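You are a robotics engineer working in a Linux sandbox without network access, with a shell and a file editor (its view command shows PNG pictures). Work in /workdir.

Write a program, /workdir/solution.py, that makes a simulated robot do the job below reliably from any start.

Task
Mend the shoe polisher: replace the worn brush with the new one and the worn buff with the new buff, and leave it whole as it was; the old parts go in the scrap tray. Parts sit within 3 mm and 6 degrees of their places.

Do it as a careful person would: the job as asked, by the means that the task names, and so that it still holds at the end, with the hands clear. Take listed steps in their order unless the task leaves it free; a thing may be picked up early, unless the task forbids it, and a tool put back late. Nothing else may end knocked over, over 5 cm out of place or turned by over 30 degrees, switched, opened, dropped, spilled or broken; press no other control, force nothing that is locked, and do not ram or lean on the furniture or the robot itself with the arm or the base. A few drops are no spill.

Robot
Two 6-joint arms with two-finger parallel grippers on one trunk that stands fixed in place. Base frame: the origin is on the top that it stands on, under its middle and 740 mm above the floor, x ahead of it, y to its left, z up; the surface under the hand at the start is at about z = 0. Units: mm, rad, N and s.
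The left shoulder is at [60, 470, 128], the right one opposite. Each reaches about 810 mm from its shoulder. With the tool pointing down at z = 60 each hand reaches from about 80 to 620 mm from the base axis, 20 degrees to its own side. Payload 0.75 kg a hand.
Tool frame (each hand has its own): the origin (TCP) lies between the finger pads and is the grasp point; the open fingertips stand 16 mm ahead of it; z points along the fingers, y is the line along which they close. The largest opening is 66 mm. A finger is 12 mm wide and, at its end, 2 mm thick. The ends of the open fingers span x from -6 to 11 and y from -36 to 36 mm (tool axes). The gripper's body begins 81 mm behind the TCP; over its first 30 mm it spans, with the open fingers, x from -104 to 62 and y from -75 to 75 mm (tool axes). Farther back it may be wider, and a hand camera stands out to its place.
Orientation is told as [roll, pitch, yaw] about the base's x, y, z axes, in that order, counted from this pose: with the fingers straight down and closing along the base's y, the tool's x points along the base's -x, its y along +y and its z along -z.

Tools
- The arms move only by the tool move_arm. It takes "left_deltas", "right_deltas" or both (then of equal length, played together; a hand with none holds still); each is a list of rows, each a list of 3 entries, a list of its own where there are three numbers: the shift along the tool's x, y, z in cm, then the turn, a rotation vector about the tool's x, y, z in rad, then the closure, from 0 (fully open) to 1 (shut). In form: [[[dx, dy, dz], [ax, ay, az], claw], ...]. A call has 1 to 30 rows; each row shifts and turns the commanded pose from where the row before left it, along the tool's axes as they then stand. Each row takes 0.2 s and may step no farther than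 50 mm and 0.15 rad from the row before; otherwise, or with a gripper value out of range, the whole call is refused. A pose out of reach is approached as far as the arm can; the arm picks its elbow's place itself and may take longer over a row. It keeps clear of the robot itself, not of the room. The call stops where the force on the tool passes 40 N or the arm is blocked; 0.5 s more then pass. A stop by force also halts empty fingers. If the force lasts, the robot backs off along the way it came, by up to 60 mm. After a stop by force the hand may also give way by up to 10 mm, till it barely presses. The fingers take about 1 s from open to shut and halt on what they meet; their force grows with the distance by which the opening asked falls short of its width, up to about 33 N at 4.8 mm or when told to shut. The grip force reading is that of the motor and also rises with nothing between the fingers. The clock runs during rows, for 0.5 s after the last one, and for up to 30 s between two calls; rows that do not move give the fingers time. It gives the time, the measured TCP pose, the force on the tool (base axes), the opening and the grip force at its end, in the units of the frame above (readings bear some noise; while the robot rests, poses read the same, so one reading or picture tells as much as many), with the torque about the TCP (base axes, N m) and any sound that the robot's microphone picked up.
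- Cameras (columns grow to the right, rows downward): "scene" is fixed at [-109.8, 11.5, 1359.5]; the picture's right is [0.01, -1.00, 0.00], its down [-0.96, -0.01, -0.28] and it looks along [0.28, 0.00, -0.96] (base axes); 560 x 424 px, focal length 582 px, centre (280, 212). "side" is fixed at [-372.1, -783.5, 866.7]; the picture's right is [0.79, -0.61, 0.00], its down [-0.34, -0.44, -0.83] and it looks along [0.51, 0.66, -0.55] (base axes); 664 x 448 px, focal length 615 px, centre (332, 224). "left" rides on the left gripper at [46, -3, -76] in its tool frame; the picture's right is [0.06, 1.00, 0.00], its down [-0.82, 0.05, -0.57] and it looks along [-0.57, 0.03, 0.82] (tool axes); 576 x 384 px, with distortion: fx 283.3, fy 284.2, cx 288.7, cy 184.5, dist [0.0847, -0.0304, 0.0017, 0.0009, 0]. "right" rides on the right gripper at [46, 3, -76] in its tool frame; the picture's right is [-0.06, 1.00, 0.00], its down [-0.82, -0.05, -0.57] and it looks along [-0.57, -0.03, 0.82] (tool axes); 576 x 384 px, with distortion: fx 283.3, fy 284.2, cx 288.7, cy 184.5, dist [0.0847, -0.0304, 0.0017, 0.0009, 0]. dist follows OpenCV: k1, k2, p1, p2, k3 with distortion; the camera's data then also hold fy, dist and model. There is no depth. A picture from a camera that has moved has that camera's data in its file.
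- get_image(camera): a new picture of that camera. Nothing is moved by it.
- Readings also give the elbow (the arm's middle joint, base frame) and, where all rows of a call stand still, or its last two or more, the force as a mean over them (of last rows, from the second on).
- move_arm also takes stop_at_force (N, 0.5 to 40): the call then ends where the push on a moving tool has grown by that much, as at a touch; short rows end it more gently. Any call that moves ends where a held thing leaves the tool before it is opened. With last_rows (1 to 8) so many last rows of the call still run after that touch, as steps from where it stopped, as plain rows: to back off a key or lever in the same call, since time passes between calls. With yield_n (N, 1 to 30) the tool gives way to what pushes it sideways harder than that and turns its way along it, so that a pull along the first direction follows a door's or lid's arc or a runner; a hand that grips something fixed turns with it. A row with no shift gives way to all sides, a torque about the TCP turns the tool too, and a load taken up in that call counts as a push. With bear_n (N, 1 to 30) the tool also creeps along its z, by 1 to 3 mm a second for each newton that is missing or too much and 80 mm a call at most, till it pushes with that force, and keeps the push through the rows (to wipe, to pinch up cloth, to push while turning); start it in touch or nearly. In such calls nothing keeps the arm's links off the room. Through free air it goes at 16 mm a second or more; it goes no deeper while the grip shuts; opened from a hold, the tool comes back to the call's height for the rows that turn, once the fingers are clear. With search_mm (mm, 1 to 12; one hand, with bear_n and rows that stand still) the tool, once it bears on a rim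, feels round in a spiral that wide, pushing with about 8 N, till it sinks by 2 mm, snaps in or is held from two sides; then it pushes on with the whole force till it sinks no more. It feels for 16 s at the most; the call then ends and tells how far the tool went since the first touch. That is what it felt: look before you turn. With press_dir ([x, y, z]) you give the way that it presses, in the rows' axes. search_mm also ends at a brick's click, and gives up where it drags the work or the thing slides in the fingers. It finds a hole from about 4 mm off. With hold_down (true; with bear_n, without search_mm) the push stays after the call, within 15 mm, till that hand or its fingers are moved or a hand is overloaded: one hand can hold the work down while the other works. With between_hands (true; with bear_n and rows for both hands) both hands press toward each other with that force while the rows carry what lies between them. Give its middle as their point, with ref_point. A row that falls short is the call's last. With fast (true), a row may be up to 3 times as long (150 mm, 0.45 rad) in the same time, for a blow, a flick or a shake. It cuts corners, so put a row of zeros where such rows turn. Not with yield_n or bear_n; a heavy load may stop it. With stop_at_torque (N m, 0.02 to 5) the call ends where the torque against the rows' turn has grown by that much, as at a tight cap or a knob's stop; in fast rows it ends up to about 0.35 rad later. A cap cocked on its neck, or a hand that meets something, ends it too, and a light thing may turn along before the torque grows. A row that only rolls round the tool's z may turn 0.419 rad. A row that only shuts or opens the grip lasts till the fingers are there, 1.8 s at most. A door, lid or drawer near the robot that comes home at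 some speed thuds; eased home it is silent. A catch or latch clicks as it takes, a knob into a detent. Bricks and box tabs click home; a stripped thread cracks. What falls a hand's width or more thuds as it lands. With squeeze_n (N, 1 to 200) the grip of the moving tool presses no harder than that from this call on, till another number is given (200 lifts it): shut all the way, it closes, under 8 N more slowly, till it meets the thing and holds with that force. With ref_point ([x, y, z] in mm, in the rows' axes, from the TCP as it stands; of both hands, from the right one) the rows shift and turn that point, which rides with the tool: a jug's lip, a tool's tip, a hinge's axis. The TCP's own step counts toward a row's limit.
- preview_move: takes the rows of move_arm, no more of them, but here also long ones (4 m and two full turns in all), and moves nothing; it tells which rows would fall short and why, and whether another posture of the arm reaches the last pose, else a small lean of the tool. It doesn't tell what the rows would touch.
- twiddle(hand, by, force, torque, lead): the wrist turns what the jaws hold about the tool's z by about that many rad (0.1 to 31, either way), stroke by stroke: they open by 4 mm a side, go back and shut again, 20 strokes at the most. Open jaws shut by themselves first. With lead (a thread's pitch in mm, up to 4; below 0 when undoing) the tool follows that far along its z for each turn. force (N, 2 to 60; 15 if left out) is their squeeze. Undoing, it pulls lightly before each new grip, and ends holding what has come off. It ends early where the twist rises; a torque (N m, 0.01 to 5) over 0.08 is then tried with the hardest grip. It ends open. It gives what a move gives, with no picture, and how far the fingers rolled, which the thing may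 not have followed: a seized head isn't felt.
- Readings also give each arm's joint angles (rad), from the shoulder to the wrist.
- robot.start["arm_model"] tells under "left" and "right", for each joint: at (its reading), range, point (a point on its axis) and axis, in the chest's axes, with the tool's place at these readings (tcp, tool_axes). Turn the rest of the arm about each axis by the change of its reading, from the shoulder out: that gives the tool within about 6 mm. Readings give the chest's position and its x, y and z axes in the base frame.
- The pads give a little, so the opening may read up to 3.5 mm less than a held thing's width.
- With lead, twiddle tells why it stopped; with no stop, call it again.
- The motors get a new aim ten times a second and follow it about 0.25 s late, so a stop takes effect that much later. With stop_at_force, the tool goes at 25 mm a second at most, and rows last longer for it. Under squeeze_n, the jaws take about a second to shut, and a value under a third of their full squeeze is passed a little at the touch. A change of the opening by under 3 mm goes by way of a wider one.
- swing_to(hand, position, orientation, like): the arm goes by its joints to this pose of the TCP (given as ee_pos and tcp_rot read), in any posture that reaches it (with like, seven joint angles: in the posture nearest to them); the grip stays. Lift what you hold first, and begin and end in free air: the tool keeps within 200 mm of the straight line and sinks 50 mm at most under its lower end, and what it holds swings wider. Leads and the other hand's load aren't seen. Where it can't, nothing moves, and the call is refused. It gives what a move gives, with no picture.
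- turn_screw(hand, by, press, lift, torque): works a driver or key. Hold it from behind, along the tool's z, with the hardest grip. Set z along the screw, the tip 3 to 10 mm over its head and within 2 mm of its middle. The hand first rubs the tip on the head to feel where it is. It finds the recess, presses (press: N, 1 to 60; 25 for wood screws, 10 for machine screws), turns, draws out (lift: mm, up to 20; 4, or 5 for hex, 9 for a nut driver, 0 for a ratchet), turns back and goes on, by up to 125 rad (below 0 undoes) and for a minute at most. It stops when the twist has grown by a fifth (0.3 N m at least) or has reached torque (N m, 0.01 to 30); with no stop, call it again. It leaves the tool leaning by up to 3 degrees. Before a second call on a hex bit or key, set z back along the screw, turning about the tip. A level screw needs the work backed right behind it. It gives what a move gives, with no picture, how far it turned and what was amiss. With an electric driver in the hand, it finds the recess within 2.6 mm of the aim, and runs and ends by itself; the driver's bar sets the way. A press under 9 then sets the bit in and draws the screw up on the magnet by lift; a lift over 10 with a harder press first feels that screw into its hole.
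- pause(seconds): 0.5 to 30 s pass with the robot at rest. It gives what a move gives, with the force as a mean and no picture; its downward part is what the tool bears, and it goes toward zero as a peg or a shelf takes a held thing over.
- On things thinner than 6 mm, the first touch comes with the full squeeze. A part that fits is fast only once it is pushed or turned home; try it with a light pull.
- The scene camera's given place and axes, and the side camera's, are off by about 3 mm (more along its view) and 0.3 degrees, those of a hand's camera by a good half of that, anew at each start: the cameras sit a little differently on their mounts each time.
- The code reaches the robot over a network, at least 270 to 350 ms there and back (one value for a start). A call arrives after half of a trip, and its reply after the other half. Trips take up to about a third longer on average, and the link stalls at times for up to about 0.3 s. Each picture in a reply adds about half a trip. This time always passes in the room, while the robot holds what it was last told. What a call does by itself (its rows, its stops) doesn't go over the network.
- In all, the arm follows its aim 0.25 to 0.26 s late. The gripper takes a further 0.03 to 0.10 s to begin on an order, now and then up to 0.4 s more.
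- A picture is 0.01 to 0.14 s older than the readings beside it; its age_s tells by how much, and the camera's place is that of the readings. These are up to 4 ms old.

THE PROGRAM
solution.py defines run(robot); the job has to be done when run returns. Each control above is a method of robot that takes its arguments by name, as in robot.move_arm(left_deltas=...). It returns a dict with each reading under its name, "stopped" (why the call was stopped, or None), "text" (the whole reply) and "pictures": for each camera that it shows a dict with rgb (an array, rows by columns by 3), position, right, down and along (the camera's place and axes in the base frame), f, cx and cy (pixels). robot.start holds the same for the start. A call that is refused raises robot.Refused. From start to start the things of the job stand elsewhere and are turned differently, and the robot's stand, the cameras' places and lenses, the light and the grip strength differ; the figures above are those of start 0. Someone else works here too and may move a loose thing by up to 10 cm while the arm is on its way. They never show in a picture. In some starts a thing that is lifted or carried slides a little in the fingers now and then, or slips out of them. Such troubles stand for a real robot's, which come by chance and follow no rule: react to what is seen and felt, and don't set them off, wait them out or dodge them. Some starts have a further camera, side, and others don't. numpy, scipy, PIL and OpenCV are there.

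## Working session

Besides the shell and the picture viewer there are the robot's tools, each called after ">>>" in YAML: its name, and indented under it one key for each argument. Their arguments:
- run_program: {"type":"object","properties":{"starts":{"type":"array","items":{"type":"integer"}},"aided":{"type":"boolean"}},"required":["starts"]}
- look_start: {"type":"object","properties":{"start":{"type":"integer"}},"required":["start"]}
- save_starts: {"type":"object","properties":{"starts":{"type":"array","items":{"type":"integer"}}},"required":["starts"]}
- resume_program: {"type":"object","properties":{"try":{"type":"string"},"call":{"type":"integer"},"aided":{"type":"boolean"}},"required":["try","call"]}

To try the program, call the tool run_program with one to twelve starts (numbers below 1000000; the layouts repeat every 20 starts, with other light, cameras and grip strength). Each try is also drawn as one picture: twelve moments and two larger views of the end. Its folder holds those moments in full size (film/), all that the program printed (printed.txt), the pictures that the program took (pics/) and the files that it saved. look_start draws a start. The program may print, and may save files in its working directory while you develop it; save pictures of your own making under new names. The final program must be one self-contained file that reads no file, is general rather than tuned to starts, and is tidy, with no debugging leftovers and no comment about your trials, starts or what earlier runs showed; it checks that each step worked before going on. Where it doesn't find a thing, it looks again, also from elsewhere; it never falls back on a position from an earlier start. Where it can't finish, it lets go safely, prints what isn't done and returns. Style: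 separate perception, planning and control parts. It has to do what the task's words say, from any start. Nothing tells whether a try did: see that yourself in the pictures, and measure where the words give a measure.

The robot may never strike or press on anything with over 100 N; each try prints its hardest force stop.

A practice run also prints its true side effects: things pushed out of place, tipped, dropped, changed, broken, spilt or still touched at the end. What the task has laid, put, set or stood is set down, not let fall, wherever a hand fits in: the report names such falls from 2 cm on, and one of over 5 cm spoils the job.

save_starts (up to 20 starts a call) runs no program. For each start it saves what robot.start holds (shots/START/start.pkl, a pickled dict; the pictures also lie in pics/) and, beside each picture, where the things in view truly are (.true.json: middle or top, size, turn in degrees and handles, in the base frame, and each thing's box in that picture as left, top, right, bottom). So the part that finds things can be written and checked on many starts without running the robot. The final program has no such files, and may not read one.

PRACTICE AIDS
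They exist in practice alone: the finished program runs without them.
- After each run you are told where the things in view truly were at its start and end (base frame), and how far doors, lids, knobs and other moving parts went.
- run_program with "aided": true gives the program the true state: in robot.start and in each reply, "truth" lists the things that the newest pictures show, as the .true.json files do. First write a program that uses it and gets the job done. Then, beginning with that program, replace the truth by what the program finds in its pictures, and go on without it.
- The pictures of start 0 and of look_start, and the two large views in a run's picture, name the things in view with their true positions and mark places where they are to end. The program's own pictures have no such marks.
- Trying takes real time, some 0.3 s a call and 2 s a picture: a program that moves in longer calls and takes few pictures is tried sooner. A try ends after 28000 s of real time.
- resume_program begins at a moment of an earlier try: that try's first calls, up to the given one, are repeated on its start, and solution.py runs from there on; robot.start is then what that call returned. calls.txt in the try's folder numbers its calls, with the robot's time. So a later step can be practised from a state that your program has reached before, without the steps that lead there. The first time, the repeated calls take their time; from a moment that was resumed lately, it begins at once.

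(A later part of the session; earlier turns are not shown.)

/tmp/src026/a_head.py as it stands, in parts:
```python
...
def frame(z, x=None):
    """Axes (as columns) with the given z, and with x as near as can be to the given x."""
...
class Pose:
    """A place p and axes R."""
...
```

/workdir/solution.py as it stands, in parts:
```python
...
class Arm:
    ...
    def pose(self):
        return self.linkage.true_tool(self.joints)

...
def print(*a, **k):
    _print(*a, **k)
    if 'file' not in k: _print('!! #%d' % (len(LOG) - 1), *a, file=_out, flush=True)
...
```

>>> run_program:
  starts: [9,7,12,0,1,15]
  aided: true

```text
start 9: the program ran to its end; ended at 468 s after 214 calls; force stops 0; side effects: none; picture: runs/029_start9/film.png
truly, at the start (base frame, mm): new brush middle [384.0, 216.0, 63.0], turned -26.0 degrees; shaft spacer middle [285.0, 20.0, 95.0], turned 90.0 degrees; new buff middle [480.0, -425.0, 63.0], turned -22.0 degrees; shaft spacer middle [285.0, -270.0, 95.0], turned -90.0 degrees; end cap middle [285.0, 40.0, 95.0], turned 90.0 degrees; end cap middle [285.0, -290.0, 95.0], turned 90.0 degrees; worn brush middle [285.0, -6.0, 95.0], turned 90.0 degrees; worn buff middle [285.0, -244.0, 95.0], turned -90.0 degrees; scrap tray top [455.0, -125.0, 4.0], turned -90.0 degrees; shoe nozzle middle [351.0, 465.0, 43.0], turned -90.0 degrees; shoe nozzle middle [351.0, 385.0, 43.0], turned -90.0 degrees; long air tube middle [460.0, 465.0, 70.0], turned -90.0 degrees; scent cartridge middle [245.0, 465.0, 20.0], turned -90.0 degrees; timer knob middle [245.0, 385.0, 9.0], turned -90.0 degrees; short air tube middle [460.0, 385.0, 45.0], turned -90.0 degrees; shoe dryer base middle [350.0, 695.0, 38.0], turned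 -90.0 degrees
truly, at the end (base frame, mm): new brush middle [285.0, -6.0, 95.0], turned 0.0 degrees; shaft spacer middle [285.0, 19.0, 95.0], turned 0.0 degrees; new buff middle [480.0, -425.0, 63.0], turned -22.0 degrees; shaft spacer middle [285.0, -270.0, 95.0], turned -90.0 degrees; end cap middle [285.0, 40.0, 95.0], turned 180.0 degrees; end cap middle [285.0, -290.0, 95.0], turned 90.0 degrees; worn brush middle [457.0, -54.0, 22.0], turned 76.0 degrees; worn buff middle [285.0, -244.0, 95.0], turned -90.0 degrees; scrap tray top [455.0, -125.0, 4.0], turned -90.0 degrees; shoe nozzle middle [351.0, 465.0, 43.0], turned -90.0 degrees; shoe nozzle middle [351.0, 385.0, 43.0], turned -90.0 degrees; scent cartridge middle [245.0, 465.0, 20.0], turned -90.0 degrees; long air tube middle [460.0, 465.0, 70.0], turned -90.0 degrees; timer knob middle [245.0, 385.0, 9.0], turned -90.0 degrees; short air tube middle [460.0, 385.0, 45.0], turned -90.0 degrees; wheel cradle middle [480.0, -425.0, 13.0], turned -112.0 degrees
Trying again: the new brush slipped out of the fingers.
DONE

start 7: the program ran to its end; ended at 399 s after 175 calls; force stops 0; side effects: none; picture: runs/029_start7/film.png
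truly, at the start (base frame, mm): new brush middle [316.0, 270.0, 63.0], turned -30.0 degrees; shaft spacer middle [285.0, 170.0, 95.0], turned 90.0 degrees; new buff middle [338.0, -319.0, 63.0], turned 21.0 degrees; shaft spacer middle [285.0, -120.0, 95.0], turned -90.0 degrees; end cap middle [285.0, 190.0, 95.0], turned 90.0 degrees; end cap middle [285.0, -140.0, 95.0], turned 90.0 degrees; worn brush middle [285.0, 144.0, 95.0], turned 90.0 degrees; worn buff middle [285.0, -94.0, 95.0], turned -90.0 degrees; scrap tray top [428.0, -59.0, 4.0], turned 83.0 degrees; scrap tray middle [428.0, -59.0, 15.0], turned 83.0 degrees; wheel cradle middle [316.0, 270.0, 13.0], turned -120.0 degrees; wheel cradle middle [338.0, -319.0, 13.0], turned -69.0 degrees; leaflet middle [634.0, 25.0, 133.0], turned -90.0 degrees
truly, at the end (base frame, mm): new brush middle [285.0, 144.0, 95.0], turned 180.0 degrees; shaft spacer middle [285.0, 169.0, 95.0], turned 180.0 degrees; new buff middle [338.0, -319.0, 63.0], turned 21.0 degrees; shaft spacer middle [285.0, -120.0, 95.0], turned -90.0 degrees; end cap middle [285.0, 190.0, 95.0], turned 180.0 degrees; end cap middle [285.0, -140.0, 95.0], turned 90.0 degrees; worn brush middle [433.0, 3.0, 22.0], turned 85.0 degrees; worn buff middle [285.0, -94.0, 95.0], turned -90.0 degrees; scrap tray top [428.0, -59.0, 4.0], turned 83.0 degrees; shoe nozzle middle [351.0, 535.0, 43.0], turned -90.0 degrees; shoe nozzle middle [351.0, 615.0, 43.0], turned -90.0 degrees; timer knob middle [245.0, 535.0, 9.0], turned -90.0 degrees; wheel cradle middle [338.0, -319.0, 13.0], turned -69.0 degrees; short air tube middle [460.0, 535.0, 45.0], turned -90.0 degrees; wheel cradle middle [316.0, 287.0, 13.0], turned -120.0 degrees; long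 air tube middle [460.0, 615.0, 70.0], turned -90.0 degrees
DONE

start 12: the program ran to its end; ended at 392 s after 164 calls; force stops 0; side effects: none; picture: runs/029_start12/film.png
truly, at the start (base frame, mm): new brush middle [468.0, 196.0, 63.0], turned -25.0 degrees; shaft spacer middle [285.0, 20.0, 95.0], turned 90.0 degrees; new buff middle [332.0, -442.0, 63.0], turned 25.0 degrees; shaft spacer middle [285.0, -270.0, 95.0], turned -90.0 degrees; end cap middle [285.0, 40.0, 95.0], turned 90.0 degrees; end cap middle [285.0, -290.0, 95.0], turned 90.0 degrees; worn brush middle [285.0, -6.0, 95.0], turned 90.0 degrees; worn buff middle [285.0, -244.0, 95.0], turned -90.0 degrees; scrap tray top [455.0, -125.0, 4.0], turned -90.0 degrees; long air tube middle [460.0, 465.0, 70.0], turned -90.0 degrees; shoe nozzle middle [351.0, 465.0, 43.0], turned -90.0 degrees; shoe nozzle middle [351.0, 385.0, 43.0], turned -90.0 degrees; short air tube middle [460.0, 385.0, 45.0], turned -90.0 degrees; timer knob middle [245.0, 385.0, 9.0], turned -90.0 degrees; wheel cradle middle [332.0, -442.0, 13.0], turned -65.0 degrees; shoe dryer base middle [350.0, 695.0, 38.0], turned -90.0 degrees
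truly, at the end (base frame, mm): new brush middle [468.0, 196.0, 63.0], turned -25.0 degrees; shaft spacer middle [285.0, 20.0, 95.0], turned 90.0 degrees; new buff middle [285.0, -244.0, 95.0], turned 180.0 degrees; shaft spacer middle [285.0, -269.0, 95.0], turned 180.0 degrees; end cap middle [285.0, 40.0, 95.0], turned 90.0 degrees; end cap middle [285.0, -290.0, 95.0], turned 0.0 degrees; worn brush middle [285.0, -6.0, 95.0], turned 90.0 degrees; worn buff middle [456.0, -196.0, 22.0], turned 67.0 degrees; scrap tray top [455.0, -125.0, 4.0], turned -90.0 degrees; shoe nozzle middle [351.0, 465.0, 43.0], turned -90.0 degrees; shoe nozzle middle [351.0, 385.0, 43.0], turned -90.0 degrees; long air tube middle [460.0, 465.0, 70.0], turned -90.0 degrees; wheel cradle middle [332.0, -442.0, 13.0], turned -65.0 degrees; timer knob middle [245.0, 385.0, 9.0], turned -90.0 degrees; short air tube middle [460.0, 385.0, 45.0], turned -90.0 degrees; wheel cradle middle [468.0, 196.0, 13.0], turned -115.0 degrees
DONE

start 0: the program ran to its end; ended at 433 s after 183 calls; force stops 0; side effects: none; picture: runs/029_start0/film.png
truly, at the start (base frame, mm): new brush middle [403.0, 326.0, 63.0], turned 5.0 degrees; shaft spacer middle [235.0, 170.0, 95.0], turned 90.0 degrees; new buff middle [274.0, -289.0, 63.0], turned 31.0 degrees; shaft spacer middle [235.0, -120.0, 95.0], turned -90.0 degrees; end cap middle [235.0, 190.0, 95.0], turned 90.0 degrees; end cap middle [235.0, -140.0, 95.0], turned 90.0 degrees; worn brush middle [235.0, 144.0, 95.0], turned 90.0 degrees; worn buff middle [235.0, -94.0, 95.0], turned -90.0 degrees; scrap tray top [405.0, 25.0, 4.0], turned -90.0 degrees; scrap tray middle [405.0, 25.0, 15.0], turned -90.0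 degrees; wheel cradle middle [403.0, 326.0, 13.0], turned -85.0 degrees; wheel cradle middle [274.0, -289.0, 13.0], turned -59.0 degrees; leaflet middle [584.0, 25.0, 133.0], turned -90.0 degrees; shoe nozzle middle [301.0, 535.0, 43.0], turned -90.0 degrees; short air tube middle [410.0, 535.0, 45.0], turned -90.0 degrees
truly, at the end (base frame, mm): new brush middle [235.0, 144.0, 95.0], turned 180.0 degrees; shaft spacer middle [235.0, 169.0, 95.0], turned 0.0 degrees; new buff middle [274.0, -289.0, 63.0], turned 31.0 degrees; shaft spacer middle [235.0, -120.0, 95.0], turned -90.0 degrees; end cap middle [235.0, 190.0, 95.0], turned 180.0 degrees; end cap middle [235.0, -140.0, 95.0], turned 90.0 degrees; worn brush middle [407.0, -40.0, 22.0], turned 41.0 degrees; worn buff middle [235.0, -94.0, 95.0], turned -90.0 degrees; scrap tray top [405.0, 25.0, 4.0], turned -90.0 degrees; shoe nozzle middle [301.0, 535.0, 43.0], turned -90.0 degrees; short air tube middle [410.0, 535.0, 45.0], turned -90.0 degrees; shoe nozzle middle [301.0, 615.0, 43.0], turned -90.0 degrees; long air tube middle [410.0, 615.0, 70.0], turned -90.0 degrees; timer knob middle [195.0, 535.0, 9.0], turned -90.0 degrees; wheel cradle middle [274.0, -289.0, 13.0], turned -59.0 degrees; wheel cradle middle [403.0, 325.0, 13.0], turned -85.0 degrees
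Trying again: the worn brush slipped out of the fingers.
DONE

start 1: the program ran to its end; ended at 395 s after 178 calls; force stops 0; side effects: none; picture: runs/029_start1/film.png
truly, at the start (base frame, mm): new brush middle [387.0, 355.0, 63.0], turned -18.0 degrees; shaft spacer middle [285.0, 170.0, 95.0], turned 90.0 degrees; new buff middle [498.0, -277.0, 63.0], turned -14.0 degrees; shaft spacer middle [285.0, -120.0, 95.0], turned -90.0 degrees; end cap middle [285.0, 190.0, 95.0], turned 90.0 degrees; end cap middle [285.0, -140.0, 95.0], turned 90.0 degrees; worn brush middle [285.0, 144.0, 95.0], turned 90.0 degrees; worn buff middle [285.0, -94.0, 95.0], turned -90.0 degrees; scrap tray top [455.0, 25.0, 4.0], turned -90.0 degrees; scrap tray middle [455.0, 25.0, 15.0], turned -90.0 degrees; wheel cradle middle [387.0, 355.0, 13.0], turned -108.0 degrees; wheel cradle middle [498.0, -277.0, 13.0], turned -104.0 degrees; leaflet middle [638.0, 62.0, 133.0], turned -90.0 degrees
truly, at the end (base frame, mm): new brush middle [387.0, 355.0, 63.0], turned -18.0 degrees; shaft spacer middle [285.0, 170.0, 95.0], turned 90.0 degrees; new buff middle [285.0, -94.0, 95.0], turned 180.0 degrees; shaft spacer middle [285.0, -119.0, 95.0], turned 0.0 degrees; end cap middle [285.0, 190.0, 95.0], turned 90.0 degrees; end cap middle [285.0, -140.0, 95.0], turned 0.0 degrees; worn brush middle [285.0, 144.0, 95.0], turned 90.0 degrees; worn buff middle [459.0, -31.0, 22.0], turned -137.0 degrees; scrap tray top [456.0, 25.0, 4.0], turned -90.0 degrees; shoe nozzle middle [351.0, 535.0, 43.0], turned -90.0 degrees; shoe nozzle middle [351.0, 615.0, 43.0], turned -90.0 degrees; timer knob middle [245.0, 535.0, 9.0], turned -90.0 degrees;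 wheel cradle middle [387.0, 355.0, 13.0], turned -108.0 degrees; short air tube middle [460.0, 535.0, 45.0], turned -90.0 degrees; scent cartridge middle [245.0, 615.0, 20.0], turned -90.0 degrees; wheel cradle middle [498.0, -278.0, 13.0], turned -104.0 degrees
Trying again: the worn buff slipped out of the fingers.
DONE

start 15: the program ran to its end; ended at 396 s after 180 calls; force stops 0; side effects: none; picture: runs/029_start15/film.png
truly, at the start (base frame, mm): new brush middle [363.0, 271.0, 63.0], turned -9.0 degrees; shaft spacer middle [285.0, 120.0, 95.0], turned 90.0 degrees; new buff middle [279.0, -252.0, 63.0], turned 15.0 degrees; shaft spacer middle [285.0, -170.0, 95.0], turned -90.0 degrees; end cap middle [285.0, 140.0, 95.0], turned 90.0 degrees; end cap middle [285.0, -190.0, 95.0], turned 90.0 degrees; worn brush middle [285.0, 94.0, 95.0], turned 90.0 degrees; worn buff middle [285.0, -144.0, 95.0], turned -90.0 degrees; scrap tray top [433.0, 54.0, 4.0], turned -83.0 degrees; wheel cradle middle [363.0, 271.0, 13.0], turned -99.0 degrees; wheel cradle middle [279.0, -252.0, 13.0], turned -75.0 degrees; scrap tray middle [433.0, 54.0, 15.0], turned -83.0 degrees; shoe nozzle middle [351.0, 485.0, 43.0], turned -90.0 degrees; leaflet middle [632.0, -6.0, 133.0], turned -91.0 degrees; timer knob middle [245.0, 485.0, 9.0], turned -90.0 degrees; short air tube middle [460.0, 485.0, 45.0], turned -90.0 degrees
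truly, at the end (base frame, mm): new brush middle [363.0, 271.0, 63.0], turned -9.0 degrees; shaft spacer middle [285.0, 120.0, 95.0], turned 90.0 degrees; new buff middle [285.0, -144.0, 95.0], turned -180.0 degrees; shaft spacer middle [285.0, -169.0, 95.0], turned 0.0 degrees; end cap middle [285.0, 140.0, 95.0], turned 90.0 degrees; end cap middle [285.0, -190.0, 95.0], turned 0.0 degrees; worn brush middle [285.0, 94.0, 95.0], turned 90.0 degrees; worn buff middle [442.0, -13.0, 22.0], turned 97.0 degrees; scrap tray top [433.0, 54.0, 4.0], turned -83.0 degrees; shoe nozzle middle [351.0, 485.0, 43.0], turned -90.0 degrees; shoe nozzle middle [351.0, 565.0, 43.0], turned -90.0 degrees; timer knob middle [245.0, 485.0, 9.0], turned -90.0 degrees; scent cartridge middle [245.0, 565.0, 20.0], turned -90.0 degrees; short air tube middle [460.0, 485.0, 45.0], turned -90.0 degrees; long air tube middle [460.0, 565.0, 70.0], turned -90.0 degrees; wheel cradle middle [280.0, -282.0, 13.0], turned -75.0 degrees
DONE
```

```bash
cd /workdir; cp -r src /tmp/src029
bash dev/build.sh; awk 'length>120{print FILENAME": "FNR": "length}' solution.py; python3 - <<'E'
import ast,re,collections
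s=open('/workdir/solution.py').read(); t=ast.parse(s)
names=[]
for n in ast.walk(t):
    if isinstance(n,(ast.FunctionDef,ast.ClassDef)): names.append(n.name)
for n in t.body:
    if isinstance(n,ast.Assign):
        for x in ast.walk(n.targets[0]):
            if isinstance(x,ast.Name): names.append(x.id)
    if isinstance(n,(ast.Import,ast.ImportFrom)):
        names+= [(a.asname or a.name) for a in n.names]
code=re.sub(r'""".*?"""','',s,flags=re.S)
for n in sorted(set(names)):
    c=len(re.findall(r'\b'+n+r'\b',code))
    if c<=names.count(n) and not n.startswith('__'): print('unused',n)
# unused locals
for f in ast.walk(t):
    if isinstance(f,ast.FunctionDef):
        st={x.id for x in ast.walk(f) if isinstance(x,ast.Name) and isinstance(x.ctx,ast.Store)}|{a.arg for a in f.args.args}
        ld={x.id for x in ast.walk(f) if isinstance(x,ast.Name) and isinstance(x.ctx,ast.Load)}
        u=st-ld-{'_','self'}
        if u: print(f.name,u)
attrs=collections.Counter((x.attr,type(x.ctx).__name__) for x in ast.walk(t) if isinstance(x,ast.Attribute))
print([a for (a,c) in attrs if c=='Store' and (a,'Load') not in attrs])
E
cat src/d_survey.py src/e_fit.py
```

```text
2126 solution.py
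solution.py: 719: 123
unused run
true_camera {'joints'}
[]


# =============================================================================
# Perception: calibrating the arms on what their cameras see
# =============================================================================
class Survey:
    """Pictures of the room at rest, adjusted together to find the errors of their carriers."""

    def __init__(self):
        self.views, self.slopes, self.marks, self.links = [], [], [], []
        self.points = np.zeros((0, 3))
        self.support = {}

    def add(self, view):
        """Find the picture's features, and link them with those of the earlier pictures."""
        light = view.rgb.mean(2)
        mask = cv2.erode(((light > 0.3 * np.median(light)) & (view.covered == 0)).astype(np.uint8),
                         np.ones((5, 5)))
        spots, marks = cv2.SIFT_create(1800, 3, 0.008, 12).detectAndCompute(light.astype(np.uint8), mask)
        if len(spots) < 30:
            return
        marks = np.sqrt(marks / marks.sum(1, keepdims=True))
        slopes = view.slopes(np.array([spot.pt for spot in spots]) - 0.25)
        first, earlier = sum(map(len, self.slopes)), 0
        for old_slopes, old_marks in zip(self.slopes, self.marks):
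            likeness = marks @ old_marks.T
            two = np.sqrt(np.maximum(1 - np.partition(likeness, -2, axis=1)[:, -2:], 0))
            new = np.flatnonzero(two[:, 1] < 0.77 * two[:, 0])
            old = likeness[new].argmax(1)
            if len(new) >= 12:
                _, agree = cv2.findEssentialMat(slopes[new], old_slopes[old], np.eye(3),
                                                cv2.RANSAC, 0.999, 1.2 / view.focal[0])
                if agree is not None and agree.sum() >= 12:
                    self.links.append(np.column_stack([first + new, earlier + old])[agree[:, 0] > 0])
            earlier += len(old_slopes)
        self.views.append(view)
        self.slopes.append(slopes)
        self.marks.append(marks)

    def _tracks(self):
        """For each sighting of a linked feature: its picture, its point and its slopes."""
        pictures = np.repeat(np.arange(len(self.views)), [len(s) for s in self.slopes])
        links = np.vstack(self.links)
        graph = sparse.coo_matrix((np.ones(len(links)), links.T), shape=(len(pictures),) * 2)
        _, points = connected_components(graph, directed=False)
        sizes = np.bincount(points)
        distinct = np.bincount(np.unique(points * len(self.views) + pictures) // len(self.views))
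        keep = ((sizes > 1) & (sizes == distinct))[points]
        return pictures[keep], np.unique(points[keep], return_inverse=True)[1], np.vstack(self.slopes)[keep]

    def _rates(self, carriers):
        """How each camera's pose changes with each error."""
        rows = []
        for view in self.views:
            row = []
            for carrier in carriers:
                block = np.zeros((6, len(carrier.errors)))
                for i, step in enumerate(np.diag(carrier.spread * 0.01) if carrier is view.carrier else ()):
                    moved = carrier.true_camera(view.joints, carrier.errors + step)
                    block[:, i] = view.pose.step_to(moved) / step[i]
                row.append(block)
            rows.append(np.hstack(row))
        return np.array(rows)

    def adjust(self):
        """Bundle adjustment of the carriers' errors and the points; the table is put at z = 0."""
        if not self.links:
            return
        picture, point, slopes = self._tracks()
        carriers = list(dict.fromkeys(view.carrier for view in self.views))
        spread = np.concatenate([carrier.spread for carrier in carriers])
        focal = np.array([view.focal[0] for view in self.views])[picture]
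        per_point = sparse.csr_matrix((np.ones(len(point)), (point, np.arange(len(point)))))

        def summed(values):
            return (per_point @ values.reshape(len(values), -1)).reshape((-1,) + values.shape[1:])

        for stage, blur in enumerate(np.repeat([20, 10, 5, 2.5, 1.2, 0.7], 4)):
            eyes = np.array([view.pose.p for view in self.views])[picture]
            axes = np.array([view.pose.R for view in self.views])[picture]
            if stage % 4 == 0 and blur > 2:
                rays = np.einsum("nij,nj->ni", axes, np.column_stack([slopes, np.ones(len(slopes))]))
                rays /= np.linalg.norm(rays, axis=1, keepdims=True)
                across = 1.001 * np.eye(3) - rays[:, :, None] * rays[:, None]
                places = np.linalg.solve(summed(across), summed(across @ (eyes + 350 * rays)[..., None]))[..., 0]
            sight = places[point] - eyes
            seen = np.einsum("nji,nj->ni", axes, sight)
            depth = np.maximum(seen[:, 2:], 20)
            miss = (slopes - seen[:, :2] / depth) * focal[:, None]
            misfit = np.linalg.norm(miss, axis=1) / blur
            weight = ((seen[:, 2] > 30) / (1 + misfit ** 2) ** (2 if blur < 2 else 1) / blur ** 2)[:, None, None]
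            lens = np.concatenate([np.broadcast_to(np.eye(2), (len(seen), 2, 2)),
                                   -(seen[:, :2] / depth)[..., None]], 2) * (focal[:, None] / depth)[..., None]
            by_point = lens @ axes.transpose(0, 2, 1)
            by_error = np.concatenate([-by_point, by_point @ cross_matrices(sight)], 2) @ self._rates(carriers)[picture]

            weighted = (weight * by_point).transpose(0, 2, 1)
            firmness = summed(weighted @ by_point) + np.eye(3) / 150 ** 2
            pull = summed(weighted @ miss[..., None])
            if blur < 5:
                on_table = 0.2 / (2 * blur) ** 2 / (1 + (places[:, 2] / (2 * blur)) ** 2) ** 2
                firmness[:, 2, 2] += on_table
                pull[:, 2, 0] -= on_table * places[:, 2]
            coupling = summed(weighted @ by_error)
            follow = np.linalg.solve(firmness, coupling)
            flat, flat_follow = (weight * by_error).reshape(-1, len(spread)), follow.reshape(-1, len(spread))
            errors = np.concatenate([carrier.errors for carrier in carriers])
            step = np.linalg.solve(
                flat.T @ by_error.reshape(flat.shape) - coupling.reshape(flat_follow.shape).T @ flat_follow
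                + np.diag(spread ** -2.0),
                flat.T @ miss.ravel() - flat_follow.T @ pull.ravel() - errors / spread ** 2)
            places += np.linalg.solve(firmness, pull)[..., 0] - follow @ step
            for carrier in carriers:
                carrier.errors, step = carrier.errors + step[:len(carrier.errors)], step[len(carrier.errors):]
            for view in self.views:
                view.place()

        sound = misfit < 1.5
        sharp = np.linalg.eigvalsh(firmness)[:, 0] > 1 / 5 ** 2
        self.points = places[(np.bincount(point, sound) >= 3) & sharp]
        counts = np.bincount(picture, sound, len(self.views))
        self.support = {carrier: sum(count >= 25 for count, view in zip(counts, self.views) if view.carrier is carrier)
                        for carrier in carriers}


# =============================================================================
# Perception: fitting the outline of a known body
# =============================================================================
class Turned:
    """A body of revolution about its z axis.

    profile: (z, radius) corners with z rising; rings: (z, radius) of circles that show
    as lines; fuzzy: ranges of z whose outline is too rough to be of use; red: whether only
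    edges with red on their inner side can belong to it.
    """

    def __init__(self, profile, rings=(), fuzzy=(), red=False):
        self.profile = np.array(profile, float)
        self.profile[:, 0] += np.arange(len(profile)) * 1e-4
        self.rings, self.fuzzy, self.red = list(rings), list(fuzzy), red
        steps = np.diff(self.profile, axis=0)
        self.normals = np.column_stack([-steps[:, 1], steps[:, 0]]) / np.hypot(*steps.T)[:, None]

    def contains(self, points, skin=0.35):
        z, radius = points[..., 2], np.hypot(points[..., 0], points[..., 1])
        limit = np.minimum(*(np.interp(z + dz, *self.profile.T, left=0, right=0) for dz in (-skin, skin)))
        return radius < limit - skin

    def hides(self, points, eye):
        """Which points the body hides from the eye (all in its own frame)."""
        sight = eye - points
        reach = np.linalg.norm(sight, axis=1, keepdims=True)
        steps = np.minimum(np.geomspace(1.5, 220, 44)[None, :], reach)
        return self.contains(points[:, None] + (sight / reach)[:, None] * steps[..., None]).any(1)

    def contour(self, eye, spacing):
        """Points on the lines seen from the eye, and the steps along those lines."""
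        points, steps = [], []
        off_axis, bearing = np.hypot(eye[0], eye[1]), np.arctan2(eye[1], eye[0])

        def facing(z, radius, normal, angles):
            return normal[0] * (eye[2] - z) + normal[1] * (off_axis * np.cos(angles - bearing) - radius)

        def add_arc(z, radius, keep=None):
            count = int(max(12, 2 * np.pi * radius / spacing))
            angles = np.arange(count) * 2 * np.pi / count
            angles = angles if keep is None else angles[keep(angles)]
            c, s = np.cos(angles), np.sin(angles)
            points.append(np.column_stack([radius * c, radius * s, z + 0 * c]))
            steps.append(np.column_stack([-s, c, 0 * c]) * 2 * np.pi * radius / count)

        for z, radius in self.rings:
            add_arc(z, radius)
        for i, (start, end, normal) in enumerate(zip(self.profile, self.profile[1:], self.normals)):
            z, radius = start
            on_ring = any(np.hypot(z - rz, radius - rr) < 0.05 for rz, rr in self.rings)
            if i and radius > 0 and not on_ring:
                before = self.normals[i - 1]
                if before[0] * normal[1] - before[1] * normal[0] < 0:
                    add_arc(z, radius, lambda a: facing(z, radius, before, a) * facing(z, radius, normal, a) < 0)
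            cosine = (normal[0] * (z - eye[2]) + normal[1] * radius) / max(normal[1] * off_axis, 1e-9)
            if abs(cosine) < 1:
                count = int(max(1, np.linalg.norm(end - start) / spacing))
                shares = (np.arange(count)[:, None] + 0.5) / count
                for angle in bearing + np.array([-1, 1]) * np.arccos(cosine):
                    lift = np.array([[0, 0, 1], [np.cos(angle), np.sin(angle), 0]])
                    points.append((start + shares * (end - start)) @ lift)
                    steps.append(np.tile((end - start) @ lift / count, (count, 1)))
        points, steps = np.vstack(points), np.vstack(steps)
        keep = ~self.hides(points, eye)
        for low, high in self.fuzzy:
            keep &= (points[:, 2] < low) | (points[:, 2] > high) | (np.hypot(*points[:, :2].T) < 30)
        return points[keep], steps[keep]


class Outline:
    """The lines of a body at some pose as one view shows them."""

    def __init__(self, view, body, pose, screens=(), density=2.5):
        eye = view.pose.p
        points, steps = body.contour(pose.local(eye), density * view.pixel_size(pose.p))
        placed = pose.apply(points)
        keep = view.shows(placed)
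        for screen, at in screens:
            keep &= ~screen.hides(at.local(placed), at.local(eye))
        self.whole = len(points)
        self.points, self.placed = points[keep], placed[keep]
        self.pixels = view.project(self.placed)
        along = (view.project(self.placed + 0.01 * steps[keep] @ pose.R.T) - self.pixels) * 100
        self.lengths = np.linalg.norm(along, axis=1) + 1e-9
        self.tangents = along / self.lengths[:, None]
        self.normals = self.tangents[:, ::-1] * [1, -1]
        self.normals[np.sum((self.pixels - view.project(pose.p)) * self.normals, 1) < 0] *= -1
        self.red = body.red

    def rates(self, view, pose):
        """How far each point moves along its normal as the body is shifted and turned."""
        arms = self.placed - pose.p
        motions = np.array([0 * arms + e for e in np.eye(3)] + [np.cross(e, arms) for e in np.eye(3)])
        return ((view.project(self.placed + 1e-3 * motions) - self.pixels) * self.normals).sum(2).T * 1e3

    def nearest_edges(self, view, window):
        """How far along its normal each point has its edge, and how clear that edge is (0 to 1)."""
        offsets = np.arange(-window - 1.5, window + 1.6, 0.5)
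        grid = (self.pixels[:, None, None] + offsets[None, :, None, None] * self.normals[:, None, None]
                + np.array([-1.5, 0, 1.5])[None, None, :, None] * self.tangents[:, None, None])
        patch = view.sample(view.tones, grid, cv2.INTER_CUBIC)
        light = patch[..., 0].mean((1, 2))[:, None] + 20
        strip = patch.mean(2)
        across = np.linalg.norm(strip[:, 2:] - strip[:, :-2], axis=2) / light
        along = np.linalg.norm(patch[:, 1:-1, 2] - patch[:, 1:-1, 0], axis=2) / 3 / light
        before, here, after = across[:, :-2], across[:, 1:-1], across[:, 2:]
        clear = np.sqrt(np.maximum(here ** 2 - 4 * along[:, 1:-1] ** 2, 0))
        clear = clear / (clear + 0.04) * ((here >= before) & (here > after))
        offsets = offsets[2:-2]
        if self.red:
            inside, outside = (view.sample(view.redness, grid[:, 2:-2, 1] + step * self.normals[:, None])
                               for step in (-2, 2))
            clear *= np.clip(inside / 0.5, 0, 1) * np.clip((inside - outside) / 0.3, 0.35, 1)
        best = np.argmax(clear * np.exp(-0.5 * (offsets / (0.7 * window)) ** 2), 1)
        pick = np.arange(len(best)), best
        bend = np.minimum(before[pick] - 2 * here[pick] + after[pick], -1e-9)
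        return offsets[best] + np.clip(0.25 * (before[pick] - after[pick]) / bend, -0.25, 0.25), clear[pick]


class Fit:
    """A fitted pose; score is the share of the outline that lies on clear edges."""

    def __init__(self, pose, score, length):
        self.pose, self.score, self.length = pose, score, length


def refine(views, body, start, prior, slack, screens=(), windows=(5, 4, 3, 2, 2, 1.5, 1.5)):
    """Draw the body's outline onto the pictures' edges.

    slack: how far the pose may well lie from the prior (along its x, y, z, then about them).
    """
    pose, axes = start, np.kron(np.eye(2), prior.R)
    stiffness = axes @ np.diag(np.asarray(slack, float) ** -2) @ axes.T
    for window in windows:
        rows = []
        for view in views:
            outline = Outline(view, body, pose, screens)
            if len(outline.points) >= 8:
                rows.append(np.column_stack([*outline.nearest_edges(view, window), outline.lengths,
                                             outline.rates(view, pose)]))
        if not rows:
            return Fit(pose, 0.0, 0.0)
        rows = np.vstack(rows)
        (offsets, clear, lengths), rates = rows[:, :3].T, rows[:, 3:]
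        drift, step = prior.step_to(pose), np.zeros(6)
        for _ in range(4):
            misfit = (offsets - rates @ step) / (0.35 * window)
            weights = 0.25 * lengths * clear ** 2 / (1 + misfit ** 2)
            step = np.linalg.solve(rates.T @ (rates * weights[:, None]) + stiffness,
                                   rates.T @ (weights * offsets) - stiffness @ drift)
        pose = pose.nudged(step)
    agree = clear * np.exp(-0.5 * ((offsets - rates @ step) / 0.8) ** 2)
    return Fit(pose, float(agree @ lengths / max(lengths.sum(), 70 * len(views))), float(lengths.sum()))


def sweep(view, body, guesses, reach, plane=None, screens=(), keep=5):
    """The poses within reach of some guess whose outlines match the picture best.

    The guesses slide in the plane with the given normal, else across the line of sight.
    """
    found = []
    for guess in guesses:
        outline = Outline(view, body, guess, screens, density=4)
        if len(outline.points) < max(10, 0.3 * outline.whole):
            continue
        maps = view.edge_maps()
        span = int(reach / view.pixel_size(guess.p)) + 1
        angles = np.arctan2(outline.normals[:, 1], outline.normals[:, 0])
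        layers = np.round(angles / np.pi * len(maps)).astype(int) % len(maps)
        total = np.zeros((2 * span + 1, 2 * span + 1), np.float32)
        for layer, (u, v), length in zip(layers, np.round(outline.pixels).astype(int), outline.lengths):
            u0, v0 = max(u - span, 0), max(v - span, 0)
            patch = maps[layer, v0:v + span + 1, u0:u + span + 1]
            row, column = v0 - v + span, u0 - u + span
            total[row:row + patch.shape[0], column:column + patch.shape[1]] += length * patch
        total = cv2.GaussianBlur(total / outline.lengths.sum(), (0, 0), 0.8)
        middle = outline.placed.mean(0)
        normal = view.pose.axis if plane is None else plane
        for _ in range(2):
            _, score, _, (u, v) = cv2.minMaxLoc(total)
            cv2.circle(total, (u, v), 6, 0, -1)
            ray = view.rays(view.project(middle) + [u - span, v - span])[0]
            shift = view.pose.p + ray * ((middle - view.pose.p) @ normal) / (ray @ normal) - middle
            if np.linalg.norm(shift) < 2 * reach:
                found.append((score, guess.moved(shift)))
    found.sort(key=lambda entry: -entry[0])
    return [pose for _, pose in found[:keep]]


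def disc_poses(view, pixels, radius):
    """The two poses of a disc whose edge shows at these pixels, with z towards the camera."""
    rays = view.rays(pixels)
    cone = np.linalg.svd(np.einsum("ni,nj->nij", rays, rays)[(slice(None), *np.triu_indices(3))])[2][-1]
    upper = np.zeros((3, 3))
    upper[np.triu_indices(3)] = cone
    cone = (upper + upper.T) * -np.sign(np.linalg.det(upper + upper.T))
    (low, middle, high), axes = np.linalg.eigh(cone)
    if middle <= 0:
        return []
    ahead = axes[:, 0] * np.sign(axes[:, 0] @ rays[0])
    across, along = np.sqrt(np.array([high - middle, middle - low]) / (high - low))
    scale = radius / np.sqrt(-low * high)
    return [Pose(view.pose.p + scale * (high * along * ahead + low * across * side), frame(-along * ahead - across * side))
            for side in (axes[:, 2], -axes[:, 2])]


def locate(views, body, guesses, reach, slack, plane=None, screens=(), prior=None):
    """Find a body that lies within reach of one of the guesses."""
    best = Fit(guesses[0], 0.0, 0.0)
    for view in views[-2:]:
        for start in sweep(view, body, guesses, reach, plane, screens):
            fit = refine(views, body, start, prior or start, slack, screens)
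            best = max(best, fit, key=lambda entry: entry.score)
    return best
```

```bash
cd /workdir && awk 'length>120{print FILENAME": "FNR}' solution.py src/* && grep -n "return \[Pose(view.pose.p + scale" -B12 -A4 src/e_fit.py && cat dev/build.sh
```

```text
solution.py: 719
src/e_fit.py: 206
194-    """The two poses of a disc whose edge shows at these pixels, with z towards the camera."""
195-    rays = view.rays(pixels)
196-    cone = np.linalg.svd(np.einsum("ni,nj->nij", rays, rays)[(slice(None), *np.triu_indices(3))])[2][-1]
197-    upper = np.zeros((3, 3))
198-    upper[np.triu_indices(3)] = cone
199-    cone = (upper + upper.T) * -np.sign(np.linalg.det(upper + upper.T))
200-    (low, middle, high), axes = np.linalg.eigh(cone)
201-    if middle <= 0:
202-        return []
203-    ahead = axes[:, 0] * np.sign(axes[:, 0] @ rays[0])
204-    across, along = np.sqrt(np.array([high - middle, middle - low]) / (high - low))
205-    scale = radius / np.sqrt(-low * high)
206:    return [Pose(view.pose.p + scale * (high * along * ahead + low * across * side), frame(-along * ahead - across * side))
207-            for side in (axes[:, 2], -axes[:, 2])]
208-
209-
210-def locate(views, body, guesses, reach, slack, plane=None, screens=(), prior=None):
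#!/bin/bash
# build.sh [dev] : concatenate src into solution.py (with the tracing tail if "dev")
cd /workdir; cat src/*.py > solution.py; [ "$1" = dev ] && cat dev/tail.py $2 >> solution.py; python3 -m py_compile solution.py && wc -l solution.py
```

```bash
cd /workdir && python3 - <<'E'
p='src/e_fit.py'
s=open(p).read()
a='''    return [Pose(view.pose.p + scale * (high * along * ahead + low * across * side), frame(-along * ahead - across * side))
            for side in (axes[:, 2], -axes[:, 2])]'''
b='''    return [Pose(view.pose.p + scale * (high * along * ahead + low * across * side),
                 frame(-along * ahead - across * side))
            for side in (axes[:, 2], -axes[:, 2])]'''
assert a in s
open(p,'w').write(s.replace(a,b))
E
bash dev/build.sh && awk 'length>120{print FILENAME": "FNR}' solution.py; grep -n -i "open(\|pickle\|truth\|imwrite\|\.save(" solution.py | head; cat src/a_head.py | head -80; md5sum solution.py
```

```text
2127 solution.py
"""Mend the shoe polisher: change its brush and its buff for the new ones.

Each end of the shaft carries a wheel, a spacer and a snap-on cap.  The hand on
that side takes the three off, lays the worn wheel in the scrap tray and puts the
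new wheel, the spacer and the cap back on.  The arms' readings are off by an
amount that changes with the posture, so each grasp and each insertion is aimed
with the hand's own camera.

Parts of this file: geometry, perception, planning, control, the job.
Units: mm, rad, N, in the robot's base frame.
"""
import itertools

import cv2
import numpy as np
from scipy import sparse
from scipy.sparse.csgraph import connected_components
from scipy.spatial import cKDTree
from scipy.spatial.transform import Rotation


class Mishap(Exception):
    """A step did not work; it may be tried again."""


class Failure(Exception):
    """The job cannot be finished."""


# =============================================================================
# Geometry
# =============================================================================
UP = np.array([0.0, 0.0, 1.0])
AHEAD = np.array([1.0, 0.0, 0.0])
TOOL_DOWN = np.diag([-1.0, 1.0, -1.0])


def unit(v):
    v = np.asarray(v, float)
    return v / np.linalg.norm(v)


def level(v):
    """The horizontal direction of a vector."""
    return unit([v[0], v[1], 0.0])


def turn(vector):
    """The rotation matrix of a rotation vector."""
    return cv2.Rodrigues(np.asarray(vector, float))[0]


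def turn_of(matrix):
    """The rotation vector of a rotation matrix."""
    return cv2.Rodrigues(matrix)[0][:, 0]


def turn_between(a, b):
    """The smallest rotation that takes direction a to direction b."""
    normal = np.cross(a, b)
    sine = np.linalg.norm(normal)
    return turn(normal / max(sine, 1e-9) * np.arctan2(sine, a @ b))


def angle_between(a, b):
    return float(np.arctan2(np.linalg.norm(np.cross(a, b)), a @ b))


def frame(z, x=None):
    """Axes (as columns) with the given z, and with x as near as can be to the given x."""
    z = unit(z)
    if x is None:
        x = UP if abs(z[2]) < 0.9 else AHEAD
    x = unit(x - z * (x @ z))
    return np.column_stack([x, np.cross(z, x), z])


def heading(yaw):
    return np.array([np.cos(yaw), np.sin(yaw), 0.0])

b4419cd5b08a08376bf9d9a5dae6d265  solution.py
```

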